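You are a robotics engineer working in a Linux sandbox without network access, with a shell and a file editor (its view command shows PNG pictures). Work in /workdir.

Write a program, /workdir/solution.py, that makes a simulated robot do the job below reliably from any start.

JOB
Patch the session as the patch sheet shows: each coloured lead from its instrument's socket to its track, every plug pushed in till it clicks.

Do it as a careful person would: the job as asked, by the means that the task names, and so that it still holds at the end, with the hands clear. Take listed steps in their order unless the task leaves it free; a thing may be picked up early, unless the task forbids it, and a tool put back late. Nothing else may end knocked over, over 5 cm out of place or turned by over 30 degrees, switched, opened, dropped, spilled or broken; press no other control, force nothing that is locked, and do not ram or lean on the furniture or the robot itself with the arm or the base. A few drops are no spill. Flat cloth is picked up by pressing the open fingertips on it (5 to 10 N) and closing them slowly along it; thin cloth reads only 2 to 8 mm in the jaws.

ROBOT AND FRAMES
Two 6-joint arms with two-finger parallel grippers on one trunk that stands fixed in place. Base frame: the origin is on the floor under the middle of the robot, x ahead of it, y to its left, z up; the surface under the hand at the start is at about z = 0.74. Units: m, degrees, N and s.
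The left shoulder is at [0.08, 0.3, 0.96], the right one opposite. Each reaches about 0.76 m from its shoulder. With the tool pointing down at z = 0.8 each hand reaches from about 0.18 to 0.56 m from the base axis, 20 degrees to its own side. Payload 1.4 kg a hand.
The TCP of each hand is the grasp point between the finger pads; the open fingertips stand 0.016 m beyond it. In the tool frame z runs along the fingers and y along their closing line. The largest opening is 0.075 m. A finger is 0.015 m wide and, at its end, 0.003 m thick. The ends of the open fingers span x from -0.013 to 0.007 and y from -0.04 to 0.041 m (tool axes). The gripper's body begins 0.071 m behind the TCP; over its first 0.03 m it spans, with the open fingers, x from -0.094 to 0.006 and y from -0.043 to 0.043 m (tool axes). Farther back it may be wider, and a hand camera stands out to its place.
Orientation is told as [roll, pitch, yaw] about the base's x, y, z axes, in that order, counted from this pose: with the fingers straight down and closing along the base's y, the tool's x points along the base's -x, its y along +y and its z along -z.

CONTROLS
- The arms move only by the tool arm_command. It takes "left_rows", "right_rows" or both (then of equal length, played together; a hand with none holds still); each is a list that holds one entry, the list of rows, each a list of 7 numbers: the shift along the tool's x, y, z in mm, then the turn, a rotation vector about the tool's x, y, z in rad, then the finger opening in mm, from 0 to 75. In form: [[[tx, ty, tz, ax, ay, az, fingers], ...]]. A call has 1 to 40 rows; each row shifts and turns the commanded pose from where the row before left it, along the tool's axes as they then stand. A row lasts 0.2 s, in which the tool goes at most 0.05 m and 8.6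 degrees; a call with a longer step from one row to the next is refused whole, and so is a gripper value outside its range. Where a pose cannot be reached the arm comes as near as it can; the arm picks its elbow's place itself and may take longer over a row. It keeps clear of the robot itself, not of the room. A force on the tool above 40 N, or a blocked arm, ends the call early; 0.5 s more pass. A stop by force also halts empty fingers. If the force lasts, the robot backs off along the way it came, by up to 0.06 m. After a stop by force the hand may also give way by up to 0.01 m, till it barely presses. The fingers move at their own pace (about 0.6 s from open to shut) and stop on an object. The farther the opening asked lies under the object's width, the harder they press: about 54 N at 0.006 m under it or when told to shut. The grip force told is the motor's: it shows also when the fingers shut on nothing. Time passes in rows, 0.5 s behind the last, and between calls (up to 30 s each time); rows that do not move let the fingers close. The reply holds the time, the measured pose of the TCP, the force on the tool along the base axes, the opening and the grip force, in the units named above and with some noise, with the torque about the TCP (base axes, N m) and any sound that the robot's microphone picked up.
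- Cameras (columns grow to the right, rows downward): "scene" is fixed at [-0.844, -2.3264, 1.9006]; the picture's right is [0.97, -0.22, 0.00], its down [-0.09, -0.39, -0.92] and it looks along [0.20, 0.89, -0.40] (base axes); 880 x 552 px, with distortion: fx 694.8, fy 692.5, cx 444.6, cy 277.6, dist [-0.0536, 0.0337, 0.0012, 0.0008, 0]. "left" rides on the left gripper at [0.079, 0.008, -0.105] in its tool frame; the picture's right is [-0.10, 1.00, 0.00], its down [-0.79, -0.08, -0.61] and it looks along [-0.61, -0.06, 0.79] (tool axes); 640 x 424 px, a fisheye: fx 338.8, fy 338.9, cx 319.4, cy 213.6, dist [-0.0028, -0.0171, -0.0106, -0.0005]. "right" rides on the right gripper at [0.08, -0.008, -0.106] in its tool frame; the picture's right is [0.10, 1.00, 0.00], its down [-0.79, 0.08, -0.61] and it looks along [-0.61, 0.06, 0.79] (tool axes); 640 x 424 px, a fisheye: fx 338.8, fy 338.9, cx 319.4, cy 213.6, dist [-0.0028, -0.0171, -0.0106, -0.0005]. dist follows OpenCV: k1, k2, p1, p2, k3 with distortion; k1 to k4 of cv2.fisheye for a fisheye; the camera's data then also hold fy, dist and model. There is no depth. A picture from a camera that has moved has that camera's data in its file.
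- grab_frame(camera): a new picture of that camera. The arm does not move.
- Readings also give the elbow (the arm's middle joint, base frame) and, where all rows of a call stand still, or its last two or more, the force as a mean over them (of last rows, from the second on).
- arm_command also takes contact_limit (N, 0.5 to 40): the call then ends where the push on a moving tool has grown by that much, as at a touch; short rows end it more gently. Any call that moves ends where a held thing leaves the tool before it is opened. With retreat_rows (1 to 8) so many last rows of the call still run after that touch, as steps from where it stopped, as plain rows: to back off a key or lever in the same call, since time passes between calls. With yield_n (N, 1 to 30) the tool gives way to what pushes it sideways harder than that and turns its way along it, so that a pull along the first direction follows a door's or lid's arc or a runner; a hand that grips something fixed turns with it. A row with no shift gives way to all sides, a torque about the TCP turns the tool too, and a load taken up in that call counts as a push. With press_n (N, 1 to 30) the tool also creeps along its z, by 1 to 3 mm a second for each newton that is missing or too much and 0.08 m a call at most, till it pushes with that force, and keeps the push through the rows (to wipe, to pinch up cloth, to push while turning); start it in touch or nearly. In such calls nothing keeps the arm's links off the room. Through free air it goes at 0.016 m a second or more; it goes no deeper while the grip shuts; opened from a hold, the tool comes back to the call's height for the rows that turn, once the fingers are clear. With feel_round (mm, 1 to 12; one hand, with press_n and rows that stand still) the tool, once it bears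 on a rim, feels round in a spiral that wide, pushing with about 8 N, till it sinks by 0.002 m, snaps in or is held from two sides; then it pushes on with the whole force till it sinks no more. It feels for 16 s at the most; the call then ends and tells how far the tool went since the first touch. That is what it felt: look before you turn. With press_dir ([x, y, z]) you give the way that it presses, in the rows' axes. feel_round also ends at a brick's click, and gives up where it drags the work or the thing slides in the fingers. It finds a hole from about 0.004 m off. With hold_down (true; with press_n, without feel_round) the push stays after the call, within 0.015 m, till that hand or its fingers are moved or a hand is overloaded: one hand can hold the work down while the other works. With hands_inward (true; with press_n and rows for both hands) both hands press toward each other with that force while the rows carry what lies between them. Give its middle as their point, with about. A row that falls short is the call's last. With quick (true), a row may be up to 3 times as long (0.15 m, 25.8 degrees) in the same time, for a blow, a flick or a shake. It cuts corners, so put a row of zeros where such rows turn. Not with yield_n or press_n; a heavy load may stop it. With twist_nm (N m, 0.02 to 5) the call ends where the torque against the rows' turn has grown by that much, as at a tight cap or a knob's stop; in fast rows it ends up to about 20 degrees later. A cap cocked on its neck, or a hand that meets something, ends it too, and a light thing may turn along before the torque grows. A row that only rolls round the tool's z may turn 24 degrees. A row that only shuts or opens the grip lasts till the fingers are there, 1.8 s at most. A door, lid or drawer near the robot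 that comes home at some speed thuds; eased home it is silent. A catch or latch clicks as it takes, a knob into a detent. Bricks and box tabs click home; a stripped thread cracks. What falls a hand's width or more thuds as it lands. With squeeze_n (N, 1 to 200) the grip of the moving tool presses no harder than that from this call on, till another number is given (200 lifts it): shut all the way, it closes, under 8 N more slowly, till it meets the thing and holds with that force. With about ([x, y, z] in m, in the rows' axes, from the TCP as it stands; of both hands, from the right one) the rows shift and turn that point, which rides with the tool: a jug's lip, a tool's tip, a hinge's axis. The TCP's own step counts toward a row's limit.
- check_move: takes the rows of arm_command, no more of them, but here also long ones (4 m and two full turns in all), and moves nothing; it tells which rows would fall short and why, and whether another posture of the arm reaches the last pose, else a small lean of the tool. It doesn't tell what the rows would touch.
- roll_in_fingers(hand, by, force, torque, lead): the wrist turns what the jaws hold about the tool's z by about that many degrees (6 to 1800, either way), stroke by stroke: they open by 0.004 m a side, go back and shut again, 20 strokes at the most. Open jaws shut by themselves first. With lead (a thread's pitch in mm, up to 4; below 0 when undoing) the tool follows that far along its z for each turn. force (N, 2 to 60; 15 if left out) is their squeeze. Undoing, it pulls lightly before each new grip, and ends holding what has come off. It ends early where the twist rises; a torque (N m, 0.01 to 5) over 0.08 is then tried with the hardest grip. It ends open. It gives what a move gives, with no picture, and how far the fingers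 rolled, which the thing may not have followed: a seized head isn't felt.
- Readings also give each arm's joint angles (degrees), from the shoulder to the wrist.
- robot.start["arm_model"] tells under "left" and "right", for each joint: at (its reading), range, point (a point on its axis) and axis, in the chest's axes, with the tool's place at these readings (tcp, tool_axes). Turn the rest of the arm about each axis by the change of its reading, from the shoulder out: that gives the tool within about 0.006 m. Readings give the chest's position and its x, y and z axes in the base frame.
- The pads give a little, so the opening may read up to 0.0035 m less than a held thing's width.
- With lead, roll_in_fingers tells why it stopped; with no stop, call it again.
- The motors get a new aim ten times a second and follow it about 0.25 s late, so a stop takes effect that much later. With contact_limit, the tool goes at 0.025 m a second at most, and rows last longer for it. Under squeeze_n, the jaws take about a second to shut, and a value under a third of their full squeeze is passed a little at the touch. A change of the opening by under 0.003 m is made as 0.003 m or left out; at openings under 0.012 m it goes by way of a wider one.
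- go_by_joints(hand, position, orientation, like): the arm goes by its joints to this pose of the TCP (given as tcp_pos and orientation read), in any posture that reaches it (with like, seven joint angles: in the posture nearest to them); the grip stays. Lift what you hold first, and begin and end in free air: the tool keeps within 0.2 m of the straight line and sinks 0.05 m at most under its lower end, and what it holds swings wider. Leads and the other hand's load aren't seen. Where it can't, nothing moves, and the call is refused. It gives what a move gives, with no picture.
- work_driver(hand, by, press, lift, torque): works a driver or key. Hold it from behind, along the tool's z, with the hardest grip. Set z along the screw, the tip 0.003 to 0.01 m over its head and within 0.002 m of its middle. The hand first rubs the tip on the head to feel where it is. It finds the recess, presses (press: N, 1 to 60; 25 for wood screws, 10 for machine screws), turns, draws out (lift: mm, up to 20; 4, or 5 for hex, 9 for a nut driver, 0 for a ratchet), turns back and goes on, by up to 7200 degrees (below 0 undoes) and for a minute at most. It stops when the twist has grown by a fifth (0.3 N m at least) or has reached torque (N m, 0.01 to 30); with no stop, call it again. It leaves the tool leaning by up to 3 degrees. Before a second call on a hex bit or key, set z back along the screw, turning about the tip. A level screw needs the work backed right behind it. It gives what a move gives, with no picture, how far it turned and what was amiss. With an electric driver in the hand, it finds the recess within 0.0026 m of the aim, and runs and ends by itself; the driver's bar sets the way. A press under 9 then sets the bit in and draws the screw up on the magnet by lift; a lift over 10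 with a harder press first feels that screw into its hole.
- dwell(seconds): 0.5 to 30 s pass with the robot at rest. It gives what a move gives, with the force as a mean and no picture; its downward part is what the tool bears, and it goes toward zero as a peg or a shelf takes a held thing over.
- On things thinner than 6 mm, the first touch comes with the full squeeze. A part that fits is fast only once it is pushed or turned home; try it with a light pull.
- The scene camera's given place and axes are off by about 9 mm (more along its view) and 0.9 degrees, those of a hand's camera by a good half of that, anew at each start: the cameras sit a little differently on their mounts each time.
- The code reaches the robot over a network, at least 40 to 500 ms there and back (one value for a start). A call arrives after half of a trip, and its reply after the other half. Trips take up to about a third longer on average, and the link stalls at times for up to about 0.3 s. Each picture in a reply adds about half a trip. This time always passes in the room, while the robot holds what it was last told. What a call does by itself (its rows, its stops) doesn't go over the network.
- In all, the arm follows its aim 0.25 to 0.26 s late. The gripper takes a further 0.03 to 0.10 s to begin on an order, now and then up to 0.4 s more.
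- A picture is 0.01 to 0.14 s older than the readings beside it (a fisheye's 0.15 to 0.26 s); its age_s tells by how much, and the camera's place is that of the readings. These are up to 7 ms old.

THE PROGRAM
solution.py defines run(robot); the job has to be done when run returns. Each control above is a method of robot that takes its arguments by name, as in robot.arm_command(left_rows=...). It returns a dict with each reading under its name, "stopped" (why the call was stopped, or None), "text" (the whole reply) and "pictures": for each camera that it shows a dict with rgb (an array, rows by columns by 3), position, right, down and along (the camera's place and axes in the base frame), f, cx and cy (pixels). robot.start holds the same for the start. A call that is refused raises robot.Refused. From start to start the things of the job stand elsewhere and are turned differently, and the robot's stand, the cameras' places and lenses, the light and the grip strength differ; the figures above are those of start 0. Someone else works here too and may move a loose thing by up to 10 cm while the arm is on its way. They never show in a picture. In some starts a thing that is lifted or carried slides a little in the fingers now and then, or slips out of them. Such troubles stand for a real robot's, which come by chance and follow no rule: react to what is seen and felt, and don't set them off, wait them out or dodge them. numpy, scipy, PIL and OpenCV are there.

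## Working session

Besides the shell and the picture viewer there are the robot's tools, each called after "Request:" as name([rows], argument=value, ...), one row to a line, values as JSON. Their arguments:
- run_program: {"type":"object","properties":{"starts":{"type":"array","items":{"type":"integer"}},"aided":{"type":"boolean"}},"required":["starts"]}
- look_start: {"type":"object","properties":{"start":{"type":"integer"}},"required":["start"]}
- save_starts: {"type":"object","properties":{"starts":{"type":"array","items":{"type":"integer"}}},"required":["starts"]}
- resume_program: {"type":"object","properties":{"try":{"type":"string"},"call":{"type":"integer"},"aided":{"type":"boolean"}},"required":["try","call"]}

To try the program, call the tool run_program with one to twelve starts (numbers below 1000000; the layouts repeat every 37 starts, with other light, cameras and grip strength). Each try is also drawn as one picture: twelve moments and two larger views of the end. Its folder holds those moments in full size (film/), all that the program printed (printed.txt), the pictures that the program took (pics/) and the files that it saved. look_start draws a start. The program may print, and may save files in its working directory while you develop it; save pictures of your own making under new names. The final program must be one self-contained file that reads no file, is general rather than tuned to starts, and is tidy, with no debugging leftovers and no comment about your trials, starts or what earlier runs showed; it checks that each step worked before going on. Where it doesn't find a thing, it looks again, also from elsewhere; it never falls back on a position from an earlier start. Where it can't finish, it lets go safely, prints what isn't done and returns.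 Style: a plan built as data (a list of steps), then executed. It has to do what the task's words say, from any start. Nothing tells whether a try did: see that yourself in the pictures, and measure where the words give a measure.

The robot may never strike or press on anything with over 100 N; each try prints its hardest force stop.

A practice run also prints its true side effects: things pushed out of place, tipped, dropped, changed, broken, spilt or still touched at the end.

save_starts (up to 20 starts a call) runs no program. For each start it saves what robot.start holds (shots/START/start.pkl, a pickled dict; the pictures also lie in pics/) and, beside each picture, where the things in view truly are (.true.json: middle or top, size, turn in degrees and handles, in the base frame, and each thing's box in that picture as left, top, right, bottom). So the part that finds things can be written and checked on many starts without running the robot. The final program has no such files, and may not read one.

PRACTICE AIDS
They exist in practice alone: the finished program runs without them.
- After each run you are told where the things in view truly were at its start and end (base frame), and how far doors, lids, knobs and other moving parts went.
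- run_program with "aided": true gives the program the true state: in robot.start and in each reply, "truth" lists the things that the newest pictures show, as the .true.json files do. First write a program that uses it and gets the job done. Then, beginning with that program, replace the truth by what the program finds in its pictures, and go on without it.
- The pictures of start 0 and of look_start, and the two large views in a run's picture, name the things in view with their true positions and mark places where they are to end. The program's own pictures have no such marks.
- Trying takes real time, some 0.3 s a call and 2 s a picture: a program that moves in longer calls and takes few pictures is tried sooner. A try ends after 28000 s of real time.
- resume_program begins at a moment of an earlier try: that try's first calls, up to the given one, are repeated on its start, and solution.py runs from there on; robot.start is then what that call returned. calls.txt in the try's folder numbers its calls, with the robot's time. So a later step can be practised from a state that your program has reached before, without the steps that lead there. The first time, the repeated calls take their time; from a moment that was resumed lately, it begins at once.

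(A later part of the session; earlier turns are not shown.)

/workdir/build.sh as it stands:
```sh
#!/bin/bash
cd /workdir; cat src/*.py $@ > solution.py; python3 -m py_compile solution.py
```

```bash
cd /workdir && cat src/50_bench.py src/60_push.py
```

```text
# ---------------------------------------------------------------- getting to know the workplace

class Bench:
    """Both hands, and what their cameras show of the bay and the leads."""

    # Tool poses: x, y, z, lean and yaw in the base frame to look for the bay; with roll, in its frame, to survey it.
    SEARCH = [(0.31, -0.22, 0.97, 28, 0), (0.30, -0.10, 0.97, 35, 10), (0.33, -0.32, 0.95, 25, -10),
              (0.40, -0.20, 0.98, 25, 0), (0.33, 0.0, 0.97, 35, 20), (0.30, -0.42, 0.97, 35, -10)]
    SURVEY = {"right": [(-0.10, 0.0, 0.17, 30, 0, 0), (-0.09, 0.15, 0.13, 25, -25, 0), (-0.08, 0.12, 0.08, 36, 0, -15),
                        (-0.12, 0.0, 0.12, 15, 0, 0), (-0.09, -0.02, 0.10, 45, 40, 0), (-0.08, -0.10, 0.08, 36, 0, 15),
                        (-0.09, -0.15, 0.13, 35, 25, 0), (-0.08, -0.14, 0.09, 28, -15, -15),
                        (-0.12, 0.0, 0.14, -5, 0, 0)],
              "left": [(-0.12, 0.20, 0.19, 25, -30, 0), (-0.09, 0.15, 0.13, 35, -25, 0), (-0.08, 0.15, 0.09, 36, 0, -10),
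                       (-0.10, 0.18, 0.12, 20, -50, 0), (-0.08, 0.23, 0.10, 35, -45, 15),
                       (-0.10, 0.10, 0.10, 30, -20, -20), (-0.08, 0.14, 0.11, 48, -35, 0),
                       (-0.13, 0.17, 0.13, 5, -15, 0)]}

    def __init__(self, robot):
        self.left, self.right = Hand(robot, "left"), Hand(robot, "right")
        self.panel = Panel()
        self.bay = np.eye(4)
        self.seated = {}
        self.loose = {colour: [] for colour in TINTS}
        self.misses = []

    def other(self, hand):
        return self.left if hand is self.right else self.right

    def use(self, hand):
        self.other(hand).rest()
        return hand

    def mouth(self, socket, bay=None):
        return (self.bay if bay is None else bay) @ shift(*SOCKETS[socket])

    def along(self, plug):
        """A plug's y in the bay's frame."""
        return (inv(self.bay) @ plug)[1, 3]

    def seated_plugs(self, colour=None):
        return [self.mouth(socket) @ shift(SHAFT - TIP) for socket, c in self.seated.items() if colour in (None, c)]

    def loose_plugs(self, but=None):
        plugs = [plug for plugs in self.loose.values() for plug in plugs]
        return [plug for plug in plugs if but is None or norm(plug[:3, 3] - but[:3, 3]) > 0.009]

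    def spans(self, but):
        """The stretches along the bay that the other leads take up."""
        leads = [[self.along(plug) for plug in self.loose[c] + self.seated_plugs(c)] for c in TINTS if c != but]
        return [(min(places), max(places)) for places in leads if places]

    def lifts_freely(self, plug):
        """Whether a lying plug can go straight up without meeting a seated one."""
        points = apply(plug, np.outer(np.arange(-TAIL, TIP, 0.005), (1, 0, 0)))
        swept = np.vstack([points + (0, 0, z) for z in np.arange(0, 0.08, 0.008)])
        return all(gap_to_plug(swept, seated).min() > 0.006 for seated in self.seated_plugs())

    def room(self, pose, opening, plugs=()):
        """How far the hand at a pose is from the bay, from the seated plugs and from any others."""
        points = apply(pose, hand_points(opening))
        near = [plug for plug in [*self.seated_plugs(), *plugs] if norm(plug[:3, 3] - pose[:3, 3]) < 0.2]
        return min([gap_to_bay(points, self.bay).min()] + [gap_to_plug(points, plug).min() for plug in near])

    # The bay

    def study(self):
        """Finds the bay and learns from it how far each arm's readings are from the truth."""
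        for _ in range(3):
            self.panel, self.bay = Panel(), np.eye(4)
            self.find_bay()
            if not self.survey(self.right):
                continue
            self.panel.learn(self.right.sightings)
            if self.survey(self.left) and self.front_view().sees_bay and norm(self.bay[:2, 3]) < 0.006:
                return
        raise Trouble("the patch bay cannot be measured")

    def find_bay(self):
        hand = self.use(self.right)
        for x, y, z, lean, yaw in self.SEARCH:
            hand.travel(hand.footing(hand.flaws) @ frame(tool_rotation(lean, yaw), (x, y, z)))
            view = hand.look()
            view.pose = view.read
            bay = self.panel.search(view)
            if bay is not None:
                for each in (self.left, self.right):
                    each.stand = inv(placed(*bay[:2, 3], MAT_HEIGHT, heading(bay)))
                    each.flaws[:4], each.sightings = 0, []
                self.sight(hand, view, bay)
                return
        raise Trouble("the patch bay is not in sight")

    def sight(self, hand, view, bay):
        self.panel.survey(view, bay)
        hand.sightings.append(view)
        return hand.calibrate()

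    def survey(self, hand):
        """Looks at the bay from many sides; tells whether the pictures agree with each other."""
        self.use(hand)
        misfits = []
        for x, y, z, lean, yaw, roll in self.SURVEY[hand.side]:
            pose = frame(tool_rotation(lean, yaw, roll), (x, y, z))
            if not hand.reaches(pose):
                continue
            hand.go(pose, opening=75 if lean <= 20 else 40)
            view = hand.look()
            bay = self.panel.track(view, self.bay, 0.014, 1) if hand.sightings else None
            if bay is None:
                view.pose = view.read
                bay = self.panel.search(view)
            if bay is not None:
                misfits = self.sight(hand, view, bay)
        print(hand.side, np.round(misfits, 1), (hand.flaws / hand.FLAW_SIZES).round(1), len(hand.fingertips))  # dbg
        if len(misfits) < 3 or max(misfits) > 20:
            return False
        x, y = np.meshgrid(np.arange(-0.12, -0.02, 0.01), np.arange(-0.2, 0.2, 0.01))
        colours = []
        for view in hand.sightings:
            hand.place(view)
            pixels = view.project(np.stack([x, y, 0 * x], -1))
            colours += list(sample(view.rgb, pixels)[view.inside(pixels)])
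        colours = np.array(colours, float)
        hand.mat = np.median(colours[colours.sum(1) > np.median(colours.sum(1))], 0)
        return True

    def picture(self, hand):
        """A new picture; the bay's pose follows it if it shows the panel."""
        view = hand.look()
        self.note_bay(view, self.panel.track(view, self.bay, 0.012))
        return view

    def note_bay(self, view, bay):
        view.sees_bay = bay is not None
        if view.sees_bay:
            self.bay = placed(*bay[:2, 3], 0, heading(bay))
        view.bay = bay if view.sees_bay else self.bay

    def front_view(self, y=0.0):
        hand = self.use(self.right)
        hand.travel(self.bay @ frame(tool_rotation(30), (-0.09, y, 0.17)), opening=75)
        return self.picture(hand)

    def check_bay(self):
        """Makes sure of where the bay stands."""
        for y in (0.0, -0.1, 0.1):
            view = self.front_view(y)
            if not view.sees_bay:
                self.note_bay(view, self.panel.regain(view, self.bay))
            if view.sees_bay:
                return
        raise Trouble("the patch bay is not in sight")

    # The leads

    def overhead(self, x, y, hand=None):
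        """A picture from above of a place in the bay's frame, or None if no hand gets there."""
        place = apply(self.bay, (x, y, 0))
        hands = sorted((self.right, self.left), key=lambda h: abs(h.bearing(place)) - 25 * (not h.resting) - 90 * (h is hand))
        for lean, hand, turned in itertools.product((8, 18, 28), hands, (False, True)):
            rotation = tool_rotation(lean, hand.bearing(place) if turned else heading(self.bay))
            pose = frame(rotation, place - rotation @ (hand.mount[:3, 3] + 0.29 * np.array([-0.34, 0, 0.94])))
            if hand.reaches(pose) and self.room(pose, 0) > 0.015:
                self.use(hand).travel(pose, opening=0)
                return self.picture(hand)
        return None

    def tinted(self, view, colour):
        """Where a picture has a lead's colour, leaving out its seated plugs."""
        image = likeness(view.rgb, view.mat, colour)
        for plug in self.seated_plugs(colour):
            for point in apply(plug, np.outer(np.arange(-0.016, 0.02, 0.004), (1, 0, 0))):
                radius = 0.009 * view.focal[0] / norm(point - view.pose[:3, 3])
                cv2.circle(image, tuple(int(round(c)) for c in view.project(point)), int(radius + 1), 0, -1)
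        return image

    def wanted(self, colour):
        return 2 - len(self.seated_plugs(colour))

    def note_plugs(self, view, colour):
        """Adds the plugs of a colour that lie in a picture to those known."""
        seen = [plug for _, plug in self.plugs_in(view, colour)][:self.wanted(colour)]
        self.loose[colour] = distinct(seen + self.loose[colour])[:self.wanted(colour)]

    def plugs_in(self, view, colour):
        found = lying_plugs(view, self.tinted(view, colour))
        return [(score - 0.06 * self.misses_at(plug), plug) for score, plug in found]

    def misses_at(self, plug):
        """How often the fingers have been after a plug at this place in vain."""
        return sum(norm(plug[:3, 3] - place) < 0.015 for place in self.misses)

    def overview(self):
        for y in (0.38, 0.2, 0.02, -0.14, -0.33):
            view = self.overhead(-0.05, y)
            for colour in TINTS if view else ():
                self.note_plugs(view, colour)
        print("overview", {c: [fmt(p) for p in plugs] for c, plugs in self.loose.items()})  # dbg

    def find(self, colour):
        """Looks afresh for a lead's loose plugs, first where they were; gives the pictures taken."""
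        known = self.loose[colour] or self.seated_plugs(colour)
        x, y, _ = apply(inv(self.bay), np.mean([plug[:3, 3] for plug in known], 0)) if known else (0, 0, 0)
        x = min(x, 0.0 if abs(y) > BAY_HALF_WIDTH else -0.06)
        sweep = [(ahead, side) for ahead in (-0.07, -0.16, 0.05) for side in np.arange(-0.48, 0.5, 0.12)
                 if ahead < 0 or abs(side) > BAY_HALF_WIDTH]
        spots = [(x, y), (x - 0.03, y + 0.09), (x - 0.03, y - 0.09)]
        spots += sorted(sweep, key=lambda spot: math.hypot(3 * (spot[0] + 0.07), spot[1] - y))
        found, views = [], []
        for spot in spots:
            view = self.overhead(*spot)
            if view is None:
                continue
            views.append(view)
            for other in TINTS if len(views) == 1 else ():
                if self.wanted(other) and other != colour:
                    self.note_plugs(view, other)
            found = sorted(found + self.plugs_in(view, colour), key=lambda item: -item[0])
            sure = distinct([plug for score, plug in found if score > (0.48 if len(views) < 3 else 0.35)])
            self.loose[colour] = sure[:self.wanted(colour)]
            if len(sure) >= (self.wanted(colour) if len(views) < 5 else 1):
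                break
        print("  found", colour, len(views), [fmt(p) for p in self.loose[colour]], [round(float(s), 2) for s, _ in found])  # dbg
        if not views or not self.loose[colour]:
            raise Hopeless(f"no loose {colour} plug is in sight")
        return views

    def examine(self, hand, colour, plug, views):
        """A plug's exact pose, from a close picture; the earlier ones tell whether it lies flat on the mat."""
        view = self.picture(hand)
        sights = [(v, self.tinted(v, colour)) for v in views]
        above = max(sights, key=lambda sight: outline_score(*sight, plug[None, :3, 3], plug[None, :3, 0], 0.002)[0])
        margin = (0.075, 0.0, 1.0)[self.misses_at(plug) % 3]
        pose = locate_plug((view, self.tinted(view, colour)), above, plug, margin)
        if pose is None:
            self.misses.append(plug[:3, 3])
            raise Trouble(f"the {colour} plug is not where it was")
        return pose

    def depth_in(self, colour, socket, view):
        """How deep a plug of some colour is in a socket, or None if the picture shows none there."""
        mouth = self.mouth(socket, view.bay)
        guess = [*apply(mouth, (0.022 - TIP, 0, 0)), math.radians(heading(mouth)), 0]
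        fit, score = fit_plug([(view, likeness(view.rgb, view.mat, colour))], guess, [0.006, 0.001, 0.0006, 0.02, 0.02])
        depth = apply(inv(mouth), fit[:3])[0] + TIP
        print("  depth_in", colour, socket, view.sees_bay, round(score, 2), round(depth * 1000, 1))  # dbg
        return depth if score > 0.25 and depth > 0.006 else None


# ---------------------------------------------------------------- pushing a plug home

class Holder:
    """The free hand, which presses the bay down so that it does not slide away from a plug."""

    FORCE = 21.0

    def __init__(self, bench, pusher, socket, aims):
        self.bench, self.hand = bench, bench.other(pusher)
        self.keep_off = np.vstack([pusher.balls(joints) for joints in aims])
        self.pose, self.way = next(self.places(SOCKETS[socket, 1]), (None, None))
        self.touching = False

    def force(self, newtons):
        return self.hand.pressing(self.pose, np.array([0, 0, -newtons]), FINGERTIP)

    def places(self, y_socket):
        """Poses on the bay's top, with the way to them, that keep off the pusher; the nearest to the socket first."""
        hand, bay = self.hand, self.bench.bay
        side = 1 if hand.side == "left" else -1
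        places = [y for y in side * np.linspace(-0.2, 0.2, 21) if side * (y - y_socket) > 0]
        for y, (lean, swing, x) in itertools.product(places, [
                (30, 0, 0.03), (40, 0, 0.03), (50, 0, 0.03), (50, 20, 0.05), (50, 40, 0.06), (65, 30, 0.06),
                (75, 40, 0.06), (75, 55, 0.06)]):
            spot = apply(bay, (x, y, BAY_HEIGHT))
            yaw = hand.bearing(spot) - side * swing
            pose = frame(tool_rotation(lean, yaw), spot) @ shift(*-FINGERTIP)
            way = [shift(*euler(0, 0, yaw) @ (-back, 0, up)) @ pose for back, up in ((0.10, 0.09), (0.01, 0.025))]
            lens = apply(inv(bay) @ pose, hand.mount[:3, 3])
            if lens[2] < (0.118 if abs(lens[1]) < BAY_HALF_WIDTH + 0.05 else 0.06):
                continue
            route = [hand.joints_for(each) for each in (*way, pose)]
            if all(hand.allows(joints) for joints in route):
                route.append(hand.pressing(pose, np.array([0, 0, -15.0]), FINGERTIP))
                gap = min(gap_between(hand.balls(joints), self.keep_off) for joints in route)
                if gap > 0.012:
                    print("  holder", hand.side, round(y, 2), lean, swing, round(gap, 3))  # dbg
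                if gap > 0.012 and hand.clears(route):
                    yield pose, way

    def press(self):
        hand = self.hand
        hand.go(*self.way, opening=0)
        self.touching = True
        hand.go(shift(z=-0.003) @ self.pose, step=0.008, hold=0)
        for newtons in (6, min(self.FORCE, hand.hardest(self.pose, np.array([0, 0, -1.0]), FINGERTIP))):
            hand.must([self.force(newtons), *hand.tremble(self.force(newtons), 0.4, 4)], step=0.02)
            off = difference(self.pose, hand.strained())[:3]
            print("  hold", newtons, off * 1000, hand.load[:3])  # dbg
            if norm(off) > 0.02:
                raise Trouble("the free hand did not come to rest on the bay")

    def leave(self):
        hand = self.hand
        if self.touching:
            hand.play([self.force(0)], step=0.025)
            hand.go(*self.way[::-1])
            self.touching = False
        if not hand.resting:
            hand.rest()


class Push:
    """A held plug on its way into a socket."""

    CIRCLE = ((1, 0), (1, 1), (0, 1), (-1, 1), (-1, 0), (-1, -1), (0, -1), (0, 0))
    FEELING = ((0, 0), (0, 1.8), (0, -1.8), (1.8, 0), (-1.8, 0))

    def __init__(self, hand, held, mouth, roll, depth):
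        self.hand, self.held, self.mouth, self.roll, self.depth = hand, held, mouth, roll, depth
        self.aside, self.pitch, self.force = np.zeros(2), 0.0, 0.0
        self.clicks = hand.clicks

    @property
    def clicked(self):
        return self.hand.clicks > self.clicks and self.depth > 0.02

    def pose(self, depth, pitch=0.0, yaw=0.0):
        tilt = frame(euler(self.roll, self.pitch + pitch, yaw), (0, *self.aside))
        return self.mouth @ tilt @ shift(depth - TIP) @ inv(self.held)

    def aim(self, force, lead=0.0, pitch=0.0, yaw=0.0):
        return self.hand.pressing(self.pose(self.depth + lead, pitch, yaw), self.mouth[:3, 0] * force, self.held[:3, 3])

    def stroke(self, force, lead, wiggle):
        """Presses along the socket while the plug is rocked a little; gives how far it went in."""
        hand, before, self.force = self.hand, self.depth, force
        route = [self.aim(force, lead, wiggle * pitch, wiggle * yaw) for pitch, yaw in self.CIRCLE if wiggle]
        stop = hand.play(route + hand.tremble(self.aim(force, lead), 0.6, 6), step=0.02, hold=1)
        tip = inv(self.mouth) @ hand.strained() @ self.held @ shift(TIP)
        self.depth = tip[0, 3]
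        print("   F%2d p%4.1f" % (force, self.pitch), (tip[:3, 3] * 1000).round(1), np.degrees(turn_vector(tip[:3, :3])).round(1), hand.load[:3].round(), "SNAP" * bool(self.clicked))  # dbg
        if stop and not self.clicked:
            self.force = 0.0
            raise Trouble(f"the push stopped: {stop}")
        if self.depth > 0.008:
            self.pitch += 0.4 * math.degrees(math.asin(tip[2, 0]))
            self.aside[0] += 0.5 * (tip[1, 3] - self.aside[0])
        return self.depth - before

    def enter(self):
        """Feels the tip into the hole; tells whether it went in without a hitch."""
        smooth = True
        for aside in self.FEELING:
            self.aside, self.depth, stalls = np.array(aside) / 1000, -0.005, 0
            self.hand.settle(self.pose(self.depth))
            while stalls < (2 if self.depth < 0.002 else 4):
                gain = self.stroke(2 + stalls * (self.depth > 0.002), 0.004, 0.5 * (stalls > 0))
                stalls = 0 if gain > 0.001 else stalls + 1
                smooth = smooth and not stalls
                if self.depth > 0.0065:
                    return smooth
            self.ease()
        raise Trouble("the plug does not find its socket")

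    def drive(self):
        """Presses harder and harder till the plug clicks."""
        most = self.hand.hardest(self.pose(SHAFT), self.mouth[:3, 0], self.held[:3, 3])
        force, depths = 4.0, []
        for _ in range(36):
            easy = self.depth < 0.014 and force < 7
            gain = self.stroke(force, 0.004 if easy else 0.0015, min(1.0 + 0.2 * len(depths), 2.0))
            depths += [self.depth] * (force >= most)
            stuck = len(depths) > 4 and depths[-1] - depths[-5] < 0.001
            if self.clicked or stuck or self.depth > SHAFT + 0.008:
                return
            if gain < 0.002:
                force = min(force + 3, most)
            if self.depth > 0.014:
                force = max(force, 8.0)

    def ease(self):
        if self.force:
            self.hand.play([self.aim(0), *self.hand.tremble(self.aim(0), 0.6, 4)], step=0.02)
            self.force = 0.0
```

```bash
cd /workdir && cut -c1-170 runs/022_start10/log.txt; echo; grep -v -E "F[ 0-9][0-9] p|settle" runs/022_start22/log.txt | cut -c1-170; echo;  grep -v -E "F[ 0-9][0-9] p|settle" runs/022_start3/log.txt | cut -c1-170
```

```text
[17] right [2.4 2.2 1.3 1.5 2.4 1.1 1.5 2.9] [ 0.2 -0.3 -0.3  0.3 -0.1  0.5 -1.2  0.2  0.   0.5 -0.3 -0.5 -0.1 -0.8  0.4] 2
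[30] left [1.8 1.8 2.2 1.1 3.1 2.6] [ 0.2 -0.2 -1.   0.6  0.2  0.3  0.6  0.1  0.3  0.4 -0.4 -0.9  0.4  0.1 -0.7] 5
[35]   sheet -1.5 5 ['red', 'orange', 'yellow', 'green', 'blue', 'purple', 'white']
[37]   sheet -2.5 5 ['red', 'orange', 'yellow', 'green', 'blue', 'purple', 'white']
[39]   sheet -1.0 5 ['red', 'orange', 'yellow', 'green', 'blue', 'purple', 'white']
[39]   match [0 1 3 4 5 6 7] [0.96, 0.9, 0.94, 0.97, 0.87, 0.94, 0.91] [0.64, 0.53, 0.59, 0.55, 0.5, 0.55, 0.59]
[39]   match [1 0 2 5 3 7 6] [0.95, 0.95, 0.94, 0.94, 0.96, 0.91, 0.95] [0.84, 0.77, 0.84, 0.86, 0.74, 0.81, 0.7]
[51] overview {'red': [(-40, 296, 4), (-42, 340, 3)], 'orange': [(-16, -265, -1), (-16, -308, 0)], 'yellow': [(-74, 189, 1), (-74, 146, -6)], 'green': [(-76, -95, -1), (-
[51] plan [('green', 13), ('green', 4), ('blue', 11), ('blue', 5), ('yellow', 10), ('yellow', 3), ('red', 9), ('red', 0), ('orange', 8), ('orange', 1), ('white', 14), ('w
[53]   found green 1 [(-73, -92, 0), (-73, -48, 0)] [0.64, 0.63]
[53] green plug into track 6 rearrange right (-73, -92, 0) to (-64, -90, 20) lane None
[55]   examine 0.65 [ 0.4  0.2 -0.3] free 0.67 [0.  0.3 0.2] [0.1 5.9]
[56]     settle right [1.5 0.6 0. ] [ 0.  -0.1  0. ]
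[57]     creep [ 1.5 -0.2  1.7] [-2.  0.  1.]
[58]     shut 0.0135 7.0 [-0. -0.  0.] 128.5
[59]     shut 0.013 51.8 [1. 0. 1.] 129.7
[59]   picked 0.013 [ 1.4  0.2 -0.4]
[65]   found green 1 [(-72, -50, 7), (-63, -90, 18)] [0.62, 0.59]
[65] green plug into track 6 right 40 0 -0.012 opening 34 lane None (-63, -90, 18)
[67]   examine 0.6 [-0.4  0.3  0.2] free 0.6 [-0.4  0.3  0.2] [17.1 -1.1]
[68]     settle right [ 0.8 -0.4  1.4] [ 0.   0.1 -0. ]
[69]     creep [ 1.1 -0.6  1.5] [-4. -1.  8.]
[70]     shut 0.0135 6.7 [-1. -1.  1.] 156.4
[71]     shut 0.0135 52.0 [-2. -0.  4.] 157.7
[71]   picked 0.0135 [ 1.5  0.6 -0.5]
[73]   bay True [0.4 0.5 0.2] [-0.   0.  -0.1] 29
[73]   slide [0.  0.4 0.4] 2.83 2.83
[73]   holder left -0.02 50 40 0.018
[74]     CM every row is in reach
[77]   hold 6 [ 1.3 -1.5  1.3] [ 0.3 -0.6  7.2]
[78]   hold 21.0 [ 0.7 -0.5 -2.2] [-1.1  0.7 22.3]
[79]   bay True [0.6 0.4 0. ] [-0.   0.  -0.1] 29
[79]   slide [0.  0.4 0.4] 2.86 2.86
[80]     settle right [0.5 0.3 0.6] [-0.1 -0.1  0.3]
[81]    F 2 p 0.0 [ 0.2 -0.7  0.2] [-0.2 -0.2 -0.1] [-0. -1. -2.] 
[82]    F 2 p 0.0 [ 4.8 -0.4  0.1] [-0.1  0.2  0.1] [-1. -1. -1.] 
[83]    F 2 p 0.0 [ 8.4 -1.3  0.2] [-0.4  0.3 -0.1] [-2.  0.  1.] 
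[84]    F 4 p-0.1 [12.1 -0.9  0. ] [-0.3  0.   0.2] [-2. -1. -3.] 
[85]    F 4 p-0.1 [15.6 -2.1 -0.1] [-0.4  0.2 -0.1] [-4. -1.  0.] 
[86]    F 8 p-0.2 [16.7 -3.  -0.5] [-0.5  0.4  0.1] [-10.   1.   2.] 
[87]    F11 p-0.4 [17.6 -3.6 -0.5] [-0.1  0.1 -0.1] [-12.  -0.   0.] 
[88]    F14 p-0.4 [18.3 -4.  -0.9] [-0.4  0.3  0.1] [-16.  -1.  -1.] 
[89]    F17 p-0.6 [21.8 -4.1  0.3] [ 0.4 -0.5 -0.1] [-11.   0.  -5.] 
[90]    F17 p-0.4 [25.1 -3.9  0.3] [ 0.4 -0.2  0. ] [-13.   1.  -5.] 
[91]    F17 p-0.3 [28.5 -3.8 -0.2] [ 0.2  0.  -0.1] [-16.   1.  -1.] SNAP
[99]   found green 1 [(-54, -31, 22)] [0.56]
[99] green plug into instrument socket 5 right 40 0 -0.017 opening 34 lane None (-54, -31, 22)
[101]   examine 0.59 [ 0.5 -0.1 -0.6] free 0.6 [ 0.4 -0.1 -0.4] [23.2 -0.7]
[102]     settle right [0.9 0.1 1.5] [0.  0.  0.3]
[103]     creep [1.  0.1 1.4] [-4. -3.  7.]
[104]     shut 0.0138 4.0 [0. 0. 1.] 245.2
[105]     shut 0.0132 51.9 [-1. -3.  2.] 246.4
[105]   picked 0.0132 [ 1.6 -0.2 -0.1]
[107]   bay True [0.2 0.9 0.1] [ 0. -0. -0.] 33
[107]   slide [0.  0.4 0.8] 3.17 3.17
[107]   holder left 0.06 50 40 0.015
[108]     CM every row is in reach
[111]   hold 6 [0.7 0.2 0.6] [0.  0.4 7. ]
[112]   hold 21.0 [ 0.5  0.2 -2. ] [ 0.2  0.4 22. ]
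[113]   bay True [0.7 0.5 0. ] [ 0.   0.  -0.1] 33
[113]   slide [0.  0.4 0.8] 3.21 3.21
[114]     settle right [ 1.  -0.8 -0.2] [-0.2  0.1  0.1]
[115]    F 2 p 0.0 [ 1.8 -0.8  0.7] [-0.  -0.3 -0. ] [ 0.  1. -1.] 
[116]    F 2 p 0.0 [ 7.5 -2.  -0.1] [-0.1 -0.1 -0.1] [-1. -0. -2.] 
[117]    F 4 p 0.0 [13.6 -2.2  0.3] [-0.3 -0.2 -0.2] [-2.  0. -1.] 
[118]    F 4 p 0.1 [16.2 -2.6 -0.4] [-0.3  0.7  0.2] [-6. -1.  1.] 
[119]    F 8 p-0.2 [17.5 -3.1 -0.2] [-0.4  0.2 -0.2] [-7.  0. -3.] 
[120]    F11 p-0.3 [19.3 -3.4  0.1] [ 0.   0.  -0.1] [-9.  0. -2.] 
[121]    F14 p-0.3 [21.5 -4.2 -0.5] [ 0.1  0.2 -0.1] [-11.  -1.  -3.] 
[122]    F14 p-0.4 [23.9 -4.2 -0.5] [-0.1  0.1  0.1] [-14.  -2.  -2.] 
[123]    F14 p-0.4 [26.7 -3.8 -0.3] [0.2 0.  0.1] [-8. -0. -6.] 
[124]    F14 p-0.4 [28.8 -3.8 -0.3] [ 0.2 -0.2 -0.2] [-14.   0.   1.] SNAP
[132]   depth_in green 13 True 0.7 29.2
[132]   depth_in green 4 True 0.75 29.4
[132] inspect []
[132] END calls 132 pics 34 bay (1, -1, 0) seated 2

[17] right [2.  1.7 2.7 1.  1.8 1.8 3.3 2.9] [ 0.4 -0.3 -0.4 -0.4  0.2 -0.3 -0.6 -0.8 -0.8 -0.1 -0.5 -0.2  0.5 -1.3 -0. ] 3
[30] left [2.1 1.6 3.8 3.5 3.7 3.3] [ 0.1 -0.4 -0.8 -0.3  0.5 -0.1 -1.7 -0.8  0.2 -0.2 -0.8  0.2  0.5  2.  -0.5] 5
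[35]   sheet 20.5 5 ['red', 'orange', 'yellow', 'green', 'blue', 'purple', 'white']
[37]   sheet 19.5 5 ['red', 'orange', 'yellow', 'green', 'blue', 'purple', 'white']
[39]   sheet 20.5 5 ['red', 'orange', 'yellow', 'green', 'blue', 'purple', 'white']
[41]   sheet 25.5 10 ['red', 'orange', 'yellow', 'green', 'blue', 'purple', 'white']
[43]   sheet 19.5 5 ['red', 'orange', 'yellow', 'green', 'blue', 'purple', 'white']
[45]   sheet 19.5 5 ['red', 'orange', 'yellow', 'green', 'blue', 'purple', 'white']
[47]   sheet 20.0 5 ['red', 'orange', 'yellow', 'green', 'blue', 'purple', 'white']
[49]   sheet 19.5 5 ['red', 'orange', 'green', 'blue', 'purple', 'white']
[51]   sheet 20.0 5 ['red', 'orange', 'yellow', 'green', 'blue', 'purple', 'white']
[53]   sheet 19.0 5 ['orange', 'yellow', 'green', 'blue', 'purple', 'white']
[55]   sheet 19.5 5 ['red', 'orange', 'yellow', 'green', 'blue', 'purple', 'white']
[57]   sheet 19.5 5 ['red', 'orange', 'yellow', 'green', 'blue', 'purple', 'white']
[59]   sheet 20.5 5 ['red', 'orange', 'yellow', 'green', 'blue', 'purple', 'white']
[59]   match [0 1 3 4 5 6 7] [0.97, 0.91, 0.95, 0.96, 0.86, 0.91, 0.86] [0.69, 0.56, 0.66, 0.55, 0.5, 0.54, 0.61]
[59]   match [1 0 2 5 3 7 6] [0.9, 0.94, 0.92, 0.9, 0.94, 0.9, 0.96] [0.83, 0.77, 0.9, 0.85, 0.78, 0.82, 0.72]
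[71] overview {'red': [(-27, 293, -2), (-25, 338, 0)], 'orange': [(-16, -309, -1), (-15, -265, 0)], 'yellow': [(-73, 145, 0), (-73, 189, -1)], 'green': [(-76, -95, -1), (
[71] plan [('green', 13), ('green', 4), ('blue', 11), ('blue', 5), ('yellow', 10), ('yellow', 3), ('red', 9), ('red', 0), ('orange', 8), ('orange', 1), ('white', 14), ('w
[73]   found green 1 [(-73, -48, 0), (-74, -92, 0)] [0.63, 0.61]
[73] green plug into track 6 rearrange right (-74, -92, 0) to (-64, -91, 20) lane None
[75]   examine 0.67 [0.3 0.2 0.2] free 0.69 [-0.9  0.4  1.8] [-0.4  5.2]
[77]     creep [-0.9 -0.3  1.3] [-2.  0. 11.]
[78]     shut 0.0136 7.2 [-1. -0.  0.] 172.0
[79]     shut 0.0129 59.9 [ 0. -0.  1.] 173.3
[79]   picked 0.0129 [-0.9 -0.2 -0.2]
[85]   found green 1 [(-72, -50, 6), (-65, -91, 17)] [0.62, 0.6]
[85] green plug into track 6 right 36 0 -0.017 opening 34 lane None (-65, -91, 17)
[87]   examine 0.64 [ 0.1  0.2 -0.9] free 0.65 [ 0.6  0.3 -1.2] [18.3 -1. ]
[89]     creep [-0.7  0.4  0.5] [-6. -1. 11.]
[90]     shut 0.0136 6.6 [-3.  0.  2.] 199.8
[91]     shut 0.0129 59.8 [-1. -1.  3.] 201.1
[91]   picked 0.0129 [ 0.6  0.9 -0.2]
[93]   bay True [-0.   0.2  0.2] [-0.2 -0.   0.1] 31
[93]   slide [ 6.   0.7 -1.1] 2.83 2.75
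[93]   holder left 0.0 50 0 0.024
[94]     CM every row is in reach
[97]   hold 6 [ 0.6 -0.7  0.5] [0.  0.  6.9]
[98]   hold 21.0 [ 1.2 -0.7 -3.1] [-0.5  0.4 21.8]
[99]   bay True [ 0.3 -0.2 -0.1] [-0.2 -0.   0.1] 30
[99]   slide [12.   0.7 -3.7] 2.76 2.65
[121]   found green 1 [(-50, -30, 19)] [0.57]
[121] green plug into instrument socket 5 right 40 0 -0.012 opening 34 lane None (-50, -30, 19)
[123]   examine 0.55 [ 1.2  0.  -2.1] free 0.56 [ 2.1  0.2 -2.4] [18.5 -2. ]
[125]     creep [-0.8  0.3  0.1] [-13.  -7.  26.]
[126]     shut 0.0136 6.8 [-9. -3. 17.] 303.9
[127]     shut 0.0133 60.8 [-3. -1.  7.] 305.2
[127]   picked 0.0133 [ 1.4 -0.8 -1.1]
[129]   bay True [ 1.   0.5 -0.1] [-0.1 -0.   0. ] 34
[129]   slide [ 6.   0.3 -0.9] 3.35 3.35
[129]   holder left 0.06 50 40 0.02
[130]     CM every row is in reach
[133]   hold 6 [ 0.7  0.3 -1.5] [ 0.7 -1.4  5.1]
[134]   hold 21.0 [ 1.2  0.5 -4.8] [-0.8  1.2 21.6]
[135]   bay True [ 1.2  0.3 -0.3] [-0.1 -0.  -0. ] 34
[135]   slide [ 6.   0.3 -0.9] 3.2 3.2
[142]   bay True [ 2.3 -0.8 -0.1] [-0.1 -0.1 -0.2] 34
[142]   slide [ 6.   0.3 -0.9] 2.66 2.66
[158]   depth_in green 13 True 0.68 29.3
[158]   depth_in green 4 True 0.75 29.9
[158] inspect []
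[158] END calls 158 pics 45 bay (1, 1, 0) seated 2

[21] right [2.2 3.2 1.4 2.7 1.3 2.6 3.2 1.7 3.7 3.1] [ 0.2  0.4 -0.  -1.5 -0.  -0.1 -0.4 -0.9  0.7 -0.5 -0.6 -0.2  0.6  1.2 -1.2] 5
[38] left [2.8 1.3 3.6 4.1 1.8 4.2 4.7 4.3] [-0.1  0.2 -0.3 -1.6 -0.5 -0.6  0.1 -0.7  0.5 -1.5 -1.   0.4 -1.1  0.4  0.5] 5
[43]   sheet 3.5 5 ['red', 'orange', 'yellow', 'green', 'blue', 'purple', 'white']
[45]   sheet 2.5 5 ['red', 'orange', 'yellow', 'green', 'blue', 'purple', 'white']
[47]   sheet 3.5 5 ['red', 'orange', 'yellow', 'green', 'blue', 'purple', 'white']
[49]   sheet 3.5 5 ['red', 'green', 'blue', 'purple', 'white']
[51]   sheet 3.0 5 ['red', 'orange', 'yellow', 'green', 'blue', 'purple', 'white']
[53]   sheet 3.0 5 ['red', 'orange', 'yellow', 'green', 'blue', 'purple', 'white']
[55]   sheet 3.5 5 ['red', 'orange', 'yellow', 'green', 'blue', 'purple', 'white']
[57]   sheet 2.5 5 []
[59]   sheet 3.5 5 ['red', 'orange', 'yellow', 'green', 'blue', 'purple', 'white']
[61]   sheet 3.5 5 ['red', 'orange', 'yellow', 'green', 'blue', 'purple', 'white']
[61]   match [0 1 3 4 5 6 7] [0.97, 0.93, 0.91, 0.97, 0.9, 0.94, 0.84] [0.7, 0.56, 0.68, 0.54, 0.49, 0.56, 0.58]
[61]   match [1 0 2 5 3 7 6] [0.88, 0.92, 0.87, 0.9, 0.94, 0.9, 0.93] [0.79, 0.75, 0.87, 0.83, 0.76, 0.8, 0.73]
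[63]   sheet 3.0 5 ['red', 'orange', 'yellow', 'green', 'blue', 'purple', 'white']
[63]   match [0 1 3 4 5 6 7] [0.97, 0.93, 0.91, 0.96, 0.9, 0.94, 0.85] [0.7, 0.56, 0.68, 0.54, 0.49, 0.56, 0.58]
[63]   match [1 0 2 5 3 7 6] [0.89, 0.92, 0.87, 0.9, 0.94, 0.9, 0.93] [0.8, 0.75, 0.87, 0.83, 0.76, 0.8, 0.73]
[65]   sheet 3.0 5 ['red', 'orange', 'yellow', 'green', 'blue', 'purple', 'white']
[65]   match [0 1 3 4 5 6 7] [0.97, 0.93, 0.91, 0.97, 0.9, 0.94, 0.85] [0.7, 0.56, 0.68, 0.54, 0.49, 0.56, 0.58]
[65]   match [1 0 2 5 3 7 6] [0.89, 0.92, 0.87, 0.9, 0.94, 0.9, 0.93] [0.81, 0.75, 0.87, 0.83, 0.76, 0.8, 0.73]
[67]   sheet 3.5 5 ['red', 'orange', 'yellow', 'green', 'blue', 'purple', 'white']
[67]   match [0 1 3 4 5 6 7] [0.97, 0.93, 0.91, 0.96, 0.9, 0.94, 0.85] [0.7, 0.56, 0.68, 0.54, 0.49, 0.56, 0.58]
[67]   match [1 0 2 5 3 7 6] [0.9, 0.93, 0.87, 0.9, 0.94, 0.91, 0.93] [0.81, 0.76, 0.87, 0.84, 0.76, 0.8, 0.73]
[69]   sheet 2.5 5 ['red', 'orange', 'yellow', 'green', 'blue', 'purple', 'white']
[69]   match [0 1 3 4 5 6 7] [0.97, 0.93, 0.91, 0.96, 0.9, 0.94, 0.85] [0.7, 0.56, 0.67, 0.54, 0.49, 0.56, 0.58]
[69]   match [1 0 2 5 3 7 6] [0.9, 0.93, 0.88, 0.9, 0.94, 0.9, 0.93] [0.82, 0.76, 0.88, 0.84, 0.76, 0.8, 0.73]
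[71]   sheet 4.0 5 ['red', 'orange', 'yellow', 'green', 'blue', 'purple', 'white']
[71]   match [0 1 3 4 5 6 7] [0.97, 0.93, 0.92, 0.96, 0.9, 0.94, 0.84] [0.69, 0.56, 0.66, 0.54, 0.49, 0.56, 0.57]
[71]   match [1 0 2 5 3 7 6] [0.9, 0.93, 0.89, 0.9, 0.94, 0.9, 0.93] [0.82, 0.76, 0.89, 0.84, 0.76, 0.8, 0.73]
[83] overview {'red': [(-12, 283, 0), (-13, 328, 2)], 'orange': [(-13, -308, 0), (-13, -264, -1)], 'yellow': [(-73, 147, 0), (-73, 191, 2)], 'green': [(-74, -93, 0), (-74
[83] plan [('green', 13), ('green', 4), ('blue', 11), ('blue', 5), ('yellow', 10), ('yellow', 3), ('red', 9), ('red', 0), ('orange', 8), ('orange', 1), ('white', 14), ('w
[85]   found green 1 [(-72, -93, 0), (-72, -49, 0)] [0.59, 0.58]
[85] green plug into track 6 right 40 0 -0.017 opening 34 lane None (-72, -93, 0)
[87]   examine 0.59 [-0.3  0.5  0.2] free 0.6 [-0.3  0.6 -0.1] [-0.7 -1.8]
[89]     creep [0.7 0.3 1.7] [-4.  0.  8.]
[90]     shut 0.0136 8.0 [-3.  0.  4.] 200.1
[91]     shut 0.0133 50.4 [-0. -0.  2.] 201.4
[91]   picked 0.0133 [ 2.  -0.2 -0.5]
[93]   bay True [-0.1  0.5  0.2] [-0.2  0.   0.2] 30
[93]   slide [-3.   0.2  1.3] 3.1 3.1
[93]   holder left 0.02 50 0 0.034
[94]     CM every row is in reach
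[97]   hold 6 [ 2.4 -1.4  2.2] [ 0.5 -0.6  7.3]
[98]   hold 21.0 [ 3.4 -0.9 -1.5] [ 0.   0.4 22.2]
[99]   bay True [ 0.1  0.1 -0.1] [-0.2  0.1  0.1] 30
[99]   slide [-3.   0.2  1.3] 2.91 2.91
[121]   found green 1 [(-59, -36, 15)] [0.53]
[121] green plug into instrument socket 5 right 40 0 -0.017 opening 34 lane None (-59, -36, 15)
[123]   examine 0.55 [ 0.8 -0.4 -0.9] free 0.56 [ 1.8 -0.1 -1.7] [15.9 -3.2]
[125]     creep [-1.3  0.8  1.6] [-3. -1.  4.]
[126]     shut 0.0138 6.0 [-1.  0.  1.] 308.6
[127]     shut 0.0132 49.9 [-1. -0.  2.] 309.9
[127]   picked 0.0132 [ 0.2 -1.2  0.9]
[129]   bay True [ 0.9 -0.5 -0.4] [-0.   0.  -0.1] 33
[129]   slide [0.  0.4 0.4] 2.88 2.88
[129]   holder left 0.08 50 0 0.013
[130]     CM every row is in reach
[133]   hold 6 [ 0.7  0.  -0.2] [-1.5  1.8  5.3]
[134]   hold 21.0 [ 0.9 -0.9 -1.9] [-0.6  0.3 21.7]
[135]   bay True [ 1.1 -0.5 -0.7] [-0.   0.  -0.1] 33
[135]   slide [ 3.   0.6 -0.5] 3.11 3.11
[155]   depth_in green 13 True 0.65 29.4
[155]   depth_in green 4 True 0.71 29.0
[155] inspect []
[155] END calls 155 pics 48 bay (1, 1, 0) seated 2
```

```bash
cd /workdir && ./build.sh dev.py && rm -rf src_v22 && cp -r src src_v22 && cat src/55_sheet.py | sed -n 95,169p && cat tmp/sum.sh
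```

```text
        letters = runs(inked[first:last], 1)
        gaps = [(b[0] - a[1], first + (a[1] + b[0]) // 2) for a, b in zip(letters, letters[1:])]
        if not gaps:
            return None
        number = strip[:, max(gaps)[1]:last + 4]
        return lettering(strip[:, start - 4:end + 4], self.WORD), lettering(number, self.DIGIT), (first, last)

    def colour(self, strip):
        """The name of the colour of a row's swatch, or None where there is none."""
        middle = self.PITCH // 2
        swatch = strip[middle - 5:middle + 5, self.PITCH - 10:self.PITCH + 10].reshape(-1, 3)
        hue, strength, light = tint(swatch, np.percentile(strip[:, 2 * self.PITCH:6 * self.PITCH], 75, axis=(0, 1)))
        if np.median(strength) < 0.25:
            return "white" if np.percentile(light, 10) > 0.9 else None
        hue = np.angle(np.exp(1j * np.radians(hue)).mean(), deg=True)
        return min((c for c in TINTS if c != "white"), key=lambda c: abs(wrapped(hue - np.mean(TINTS[c][:2]))))

    def rows(self):
        """The colour, the instrument's lettering and the number's lettering of each row that is in sight."""
        found = self.swatches()
        if found is None:
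            return []
        curve, last = found

        def lined_up(yaw):
            strips = [self.strip(self.view.grey, curve, row, yaw)[:, :11 * self.PITCH] for row in range(last + 1)]
            return np.mean(strips, (0, 2)).std()

        yaw = max(range(-44, 45, 4), key=lined_up)
        yaw = max(np.arange(yaw - 3, yaw + 3.1, 0.5), key=lined_up)
        rows = [(self.colour(self.strip(self.view.rgb, curve, row, yaw)),
                 self.words(self.strip(self.view.grey, curve, row, yaw))) for row in range(-1, last + 2)]
        rows = [(colour, *words) for colour, words in rows if colour and words]
        usual = np.median([row[3] for row in rows] or [(0, 0)], 0)
        print("  sheet", yaw, last, [row[0] for row in rows])  # dbg
        self.debug = curve, last, yaw  # dbg
        return [row[:3] for row in rows if np.abs(row[3] - usual).max() < self.PITCH]


def bay_labels(panel, views):
    """The name over each upper socket and the number under each lower one."""
    cuts = [panel.usual_look(views, socket + (0, 0, LABEL_OFFSET), 48, 14) for socket in UPPER]
    cuts += [panel.usual_look(views, socket - (0, 0, LABEL_OFFSET - 0.0003), 14, 16) for socket in LOWER]
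    if any(cut is None for cut in cuts):
        raise Trouble("the bay's labels cannot be read")
    return [lettering(cut, Sheet.WORD if k < 8 else Sheet.DIGIT) for k, cut in enumerate(cuts)]


def sheet_views(bench):
    hand = bench.use(bench.right)
    stands = ((-0.06, 0.0, 0.27, 56, 0), (-0.04, -0.05, 0.24, 47, 42), (-0.07, 0.0, 0.25, 59, 0),
              (-0.04, 0.03, 0.24, 47, -36), (-0.03, 0.0, 0.27, 53, 0), (-0.08, 0.0, 0.30, 52, 12))
    for aside, (x, y, z, lean, yaw) in itertools.product((0, 0.07, -0.07), stands):
        pose = bench.bay @ frame(tool_rotation(lean, yaw), (x, y + aside, z))
        if hand.reaches(pose):
            hand.go(pose, opening=0)
            yield hand.look()


def read_sheet(bench):
    """For each colour, its instrument's socket and its track's, once every row has been read three times."""
    labels = bay_labels(bench.panel, bench.right.sightings + bench.left.sightings)
    readings = {colour: [] for colour in TINTS}
    for view in sheet_views(bench):
        for colour, word, digit in Sheet(view, bench.bay).rows():
            scores = np.array([resemblance(word if k < 8 else digit, label) for k, label in enumerate(labels)], float)
            second, best = np.sort(scores[8:])[-2:]
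            if scores[:8].max() > 0.6 and best > max(0.75, second + 0.02):
                readings[colour].append(scores)
        if min(len(scores) for scores in readings.values()) >= 3:
            scores = np.array([np.mean(readings[colour], 0) for colour in TINTS])
            instruments, tracks = assigned(scores[:, :8]), assigned(scores[:, 8:])
            if instruments is not None and tracks is not None:
                return {colour: (int(a), 8 + int(b)) for colour, a, b in zip(TINTS, instruments, tracks)}
    raise Trouble("the patch sheet cannot be read")
#!/bin/bash
# troubles of a run
grep -E "^\[[0-9]+\] (\w+ plug into [a-z ]+[0-9]:|Not done|Giving|END|inspect)|!!|rearrange|resync" $1/log.txt | grep -v "head pan" | sed 's/plug into //; s/instrument socket /U/; s/track /L/; s/(the readings are from.*//; s/the force on the tool passed its limit/force/' | cut -c1-${2:-130}
```

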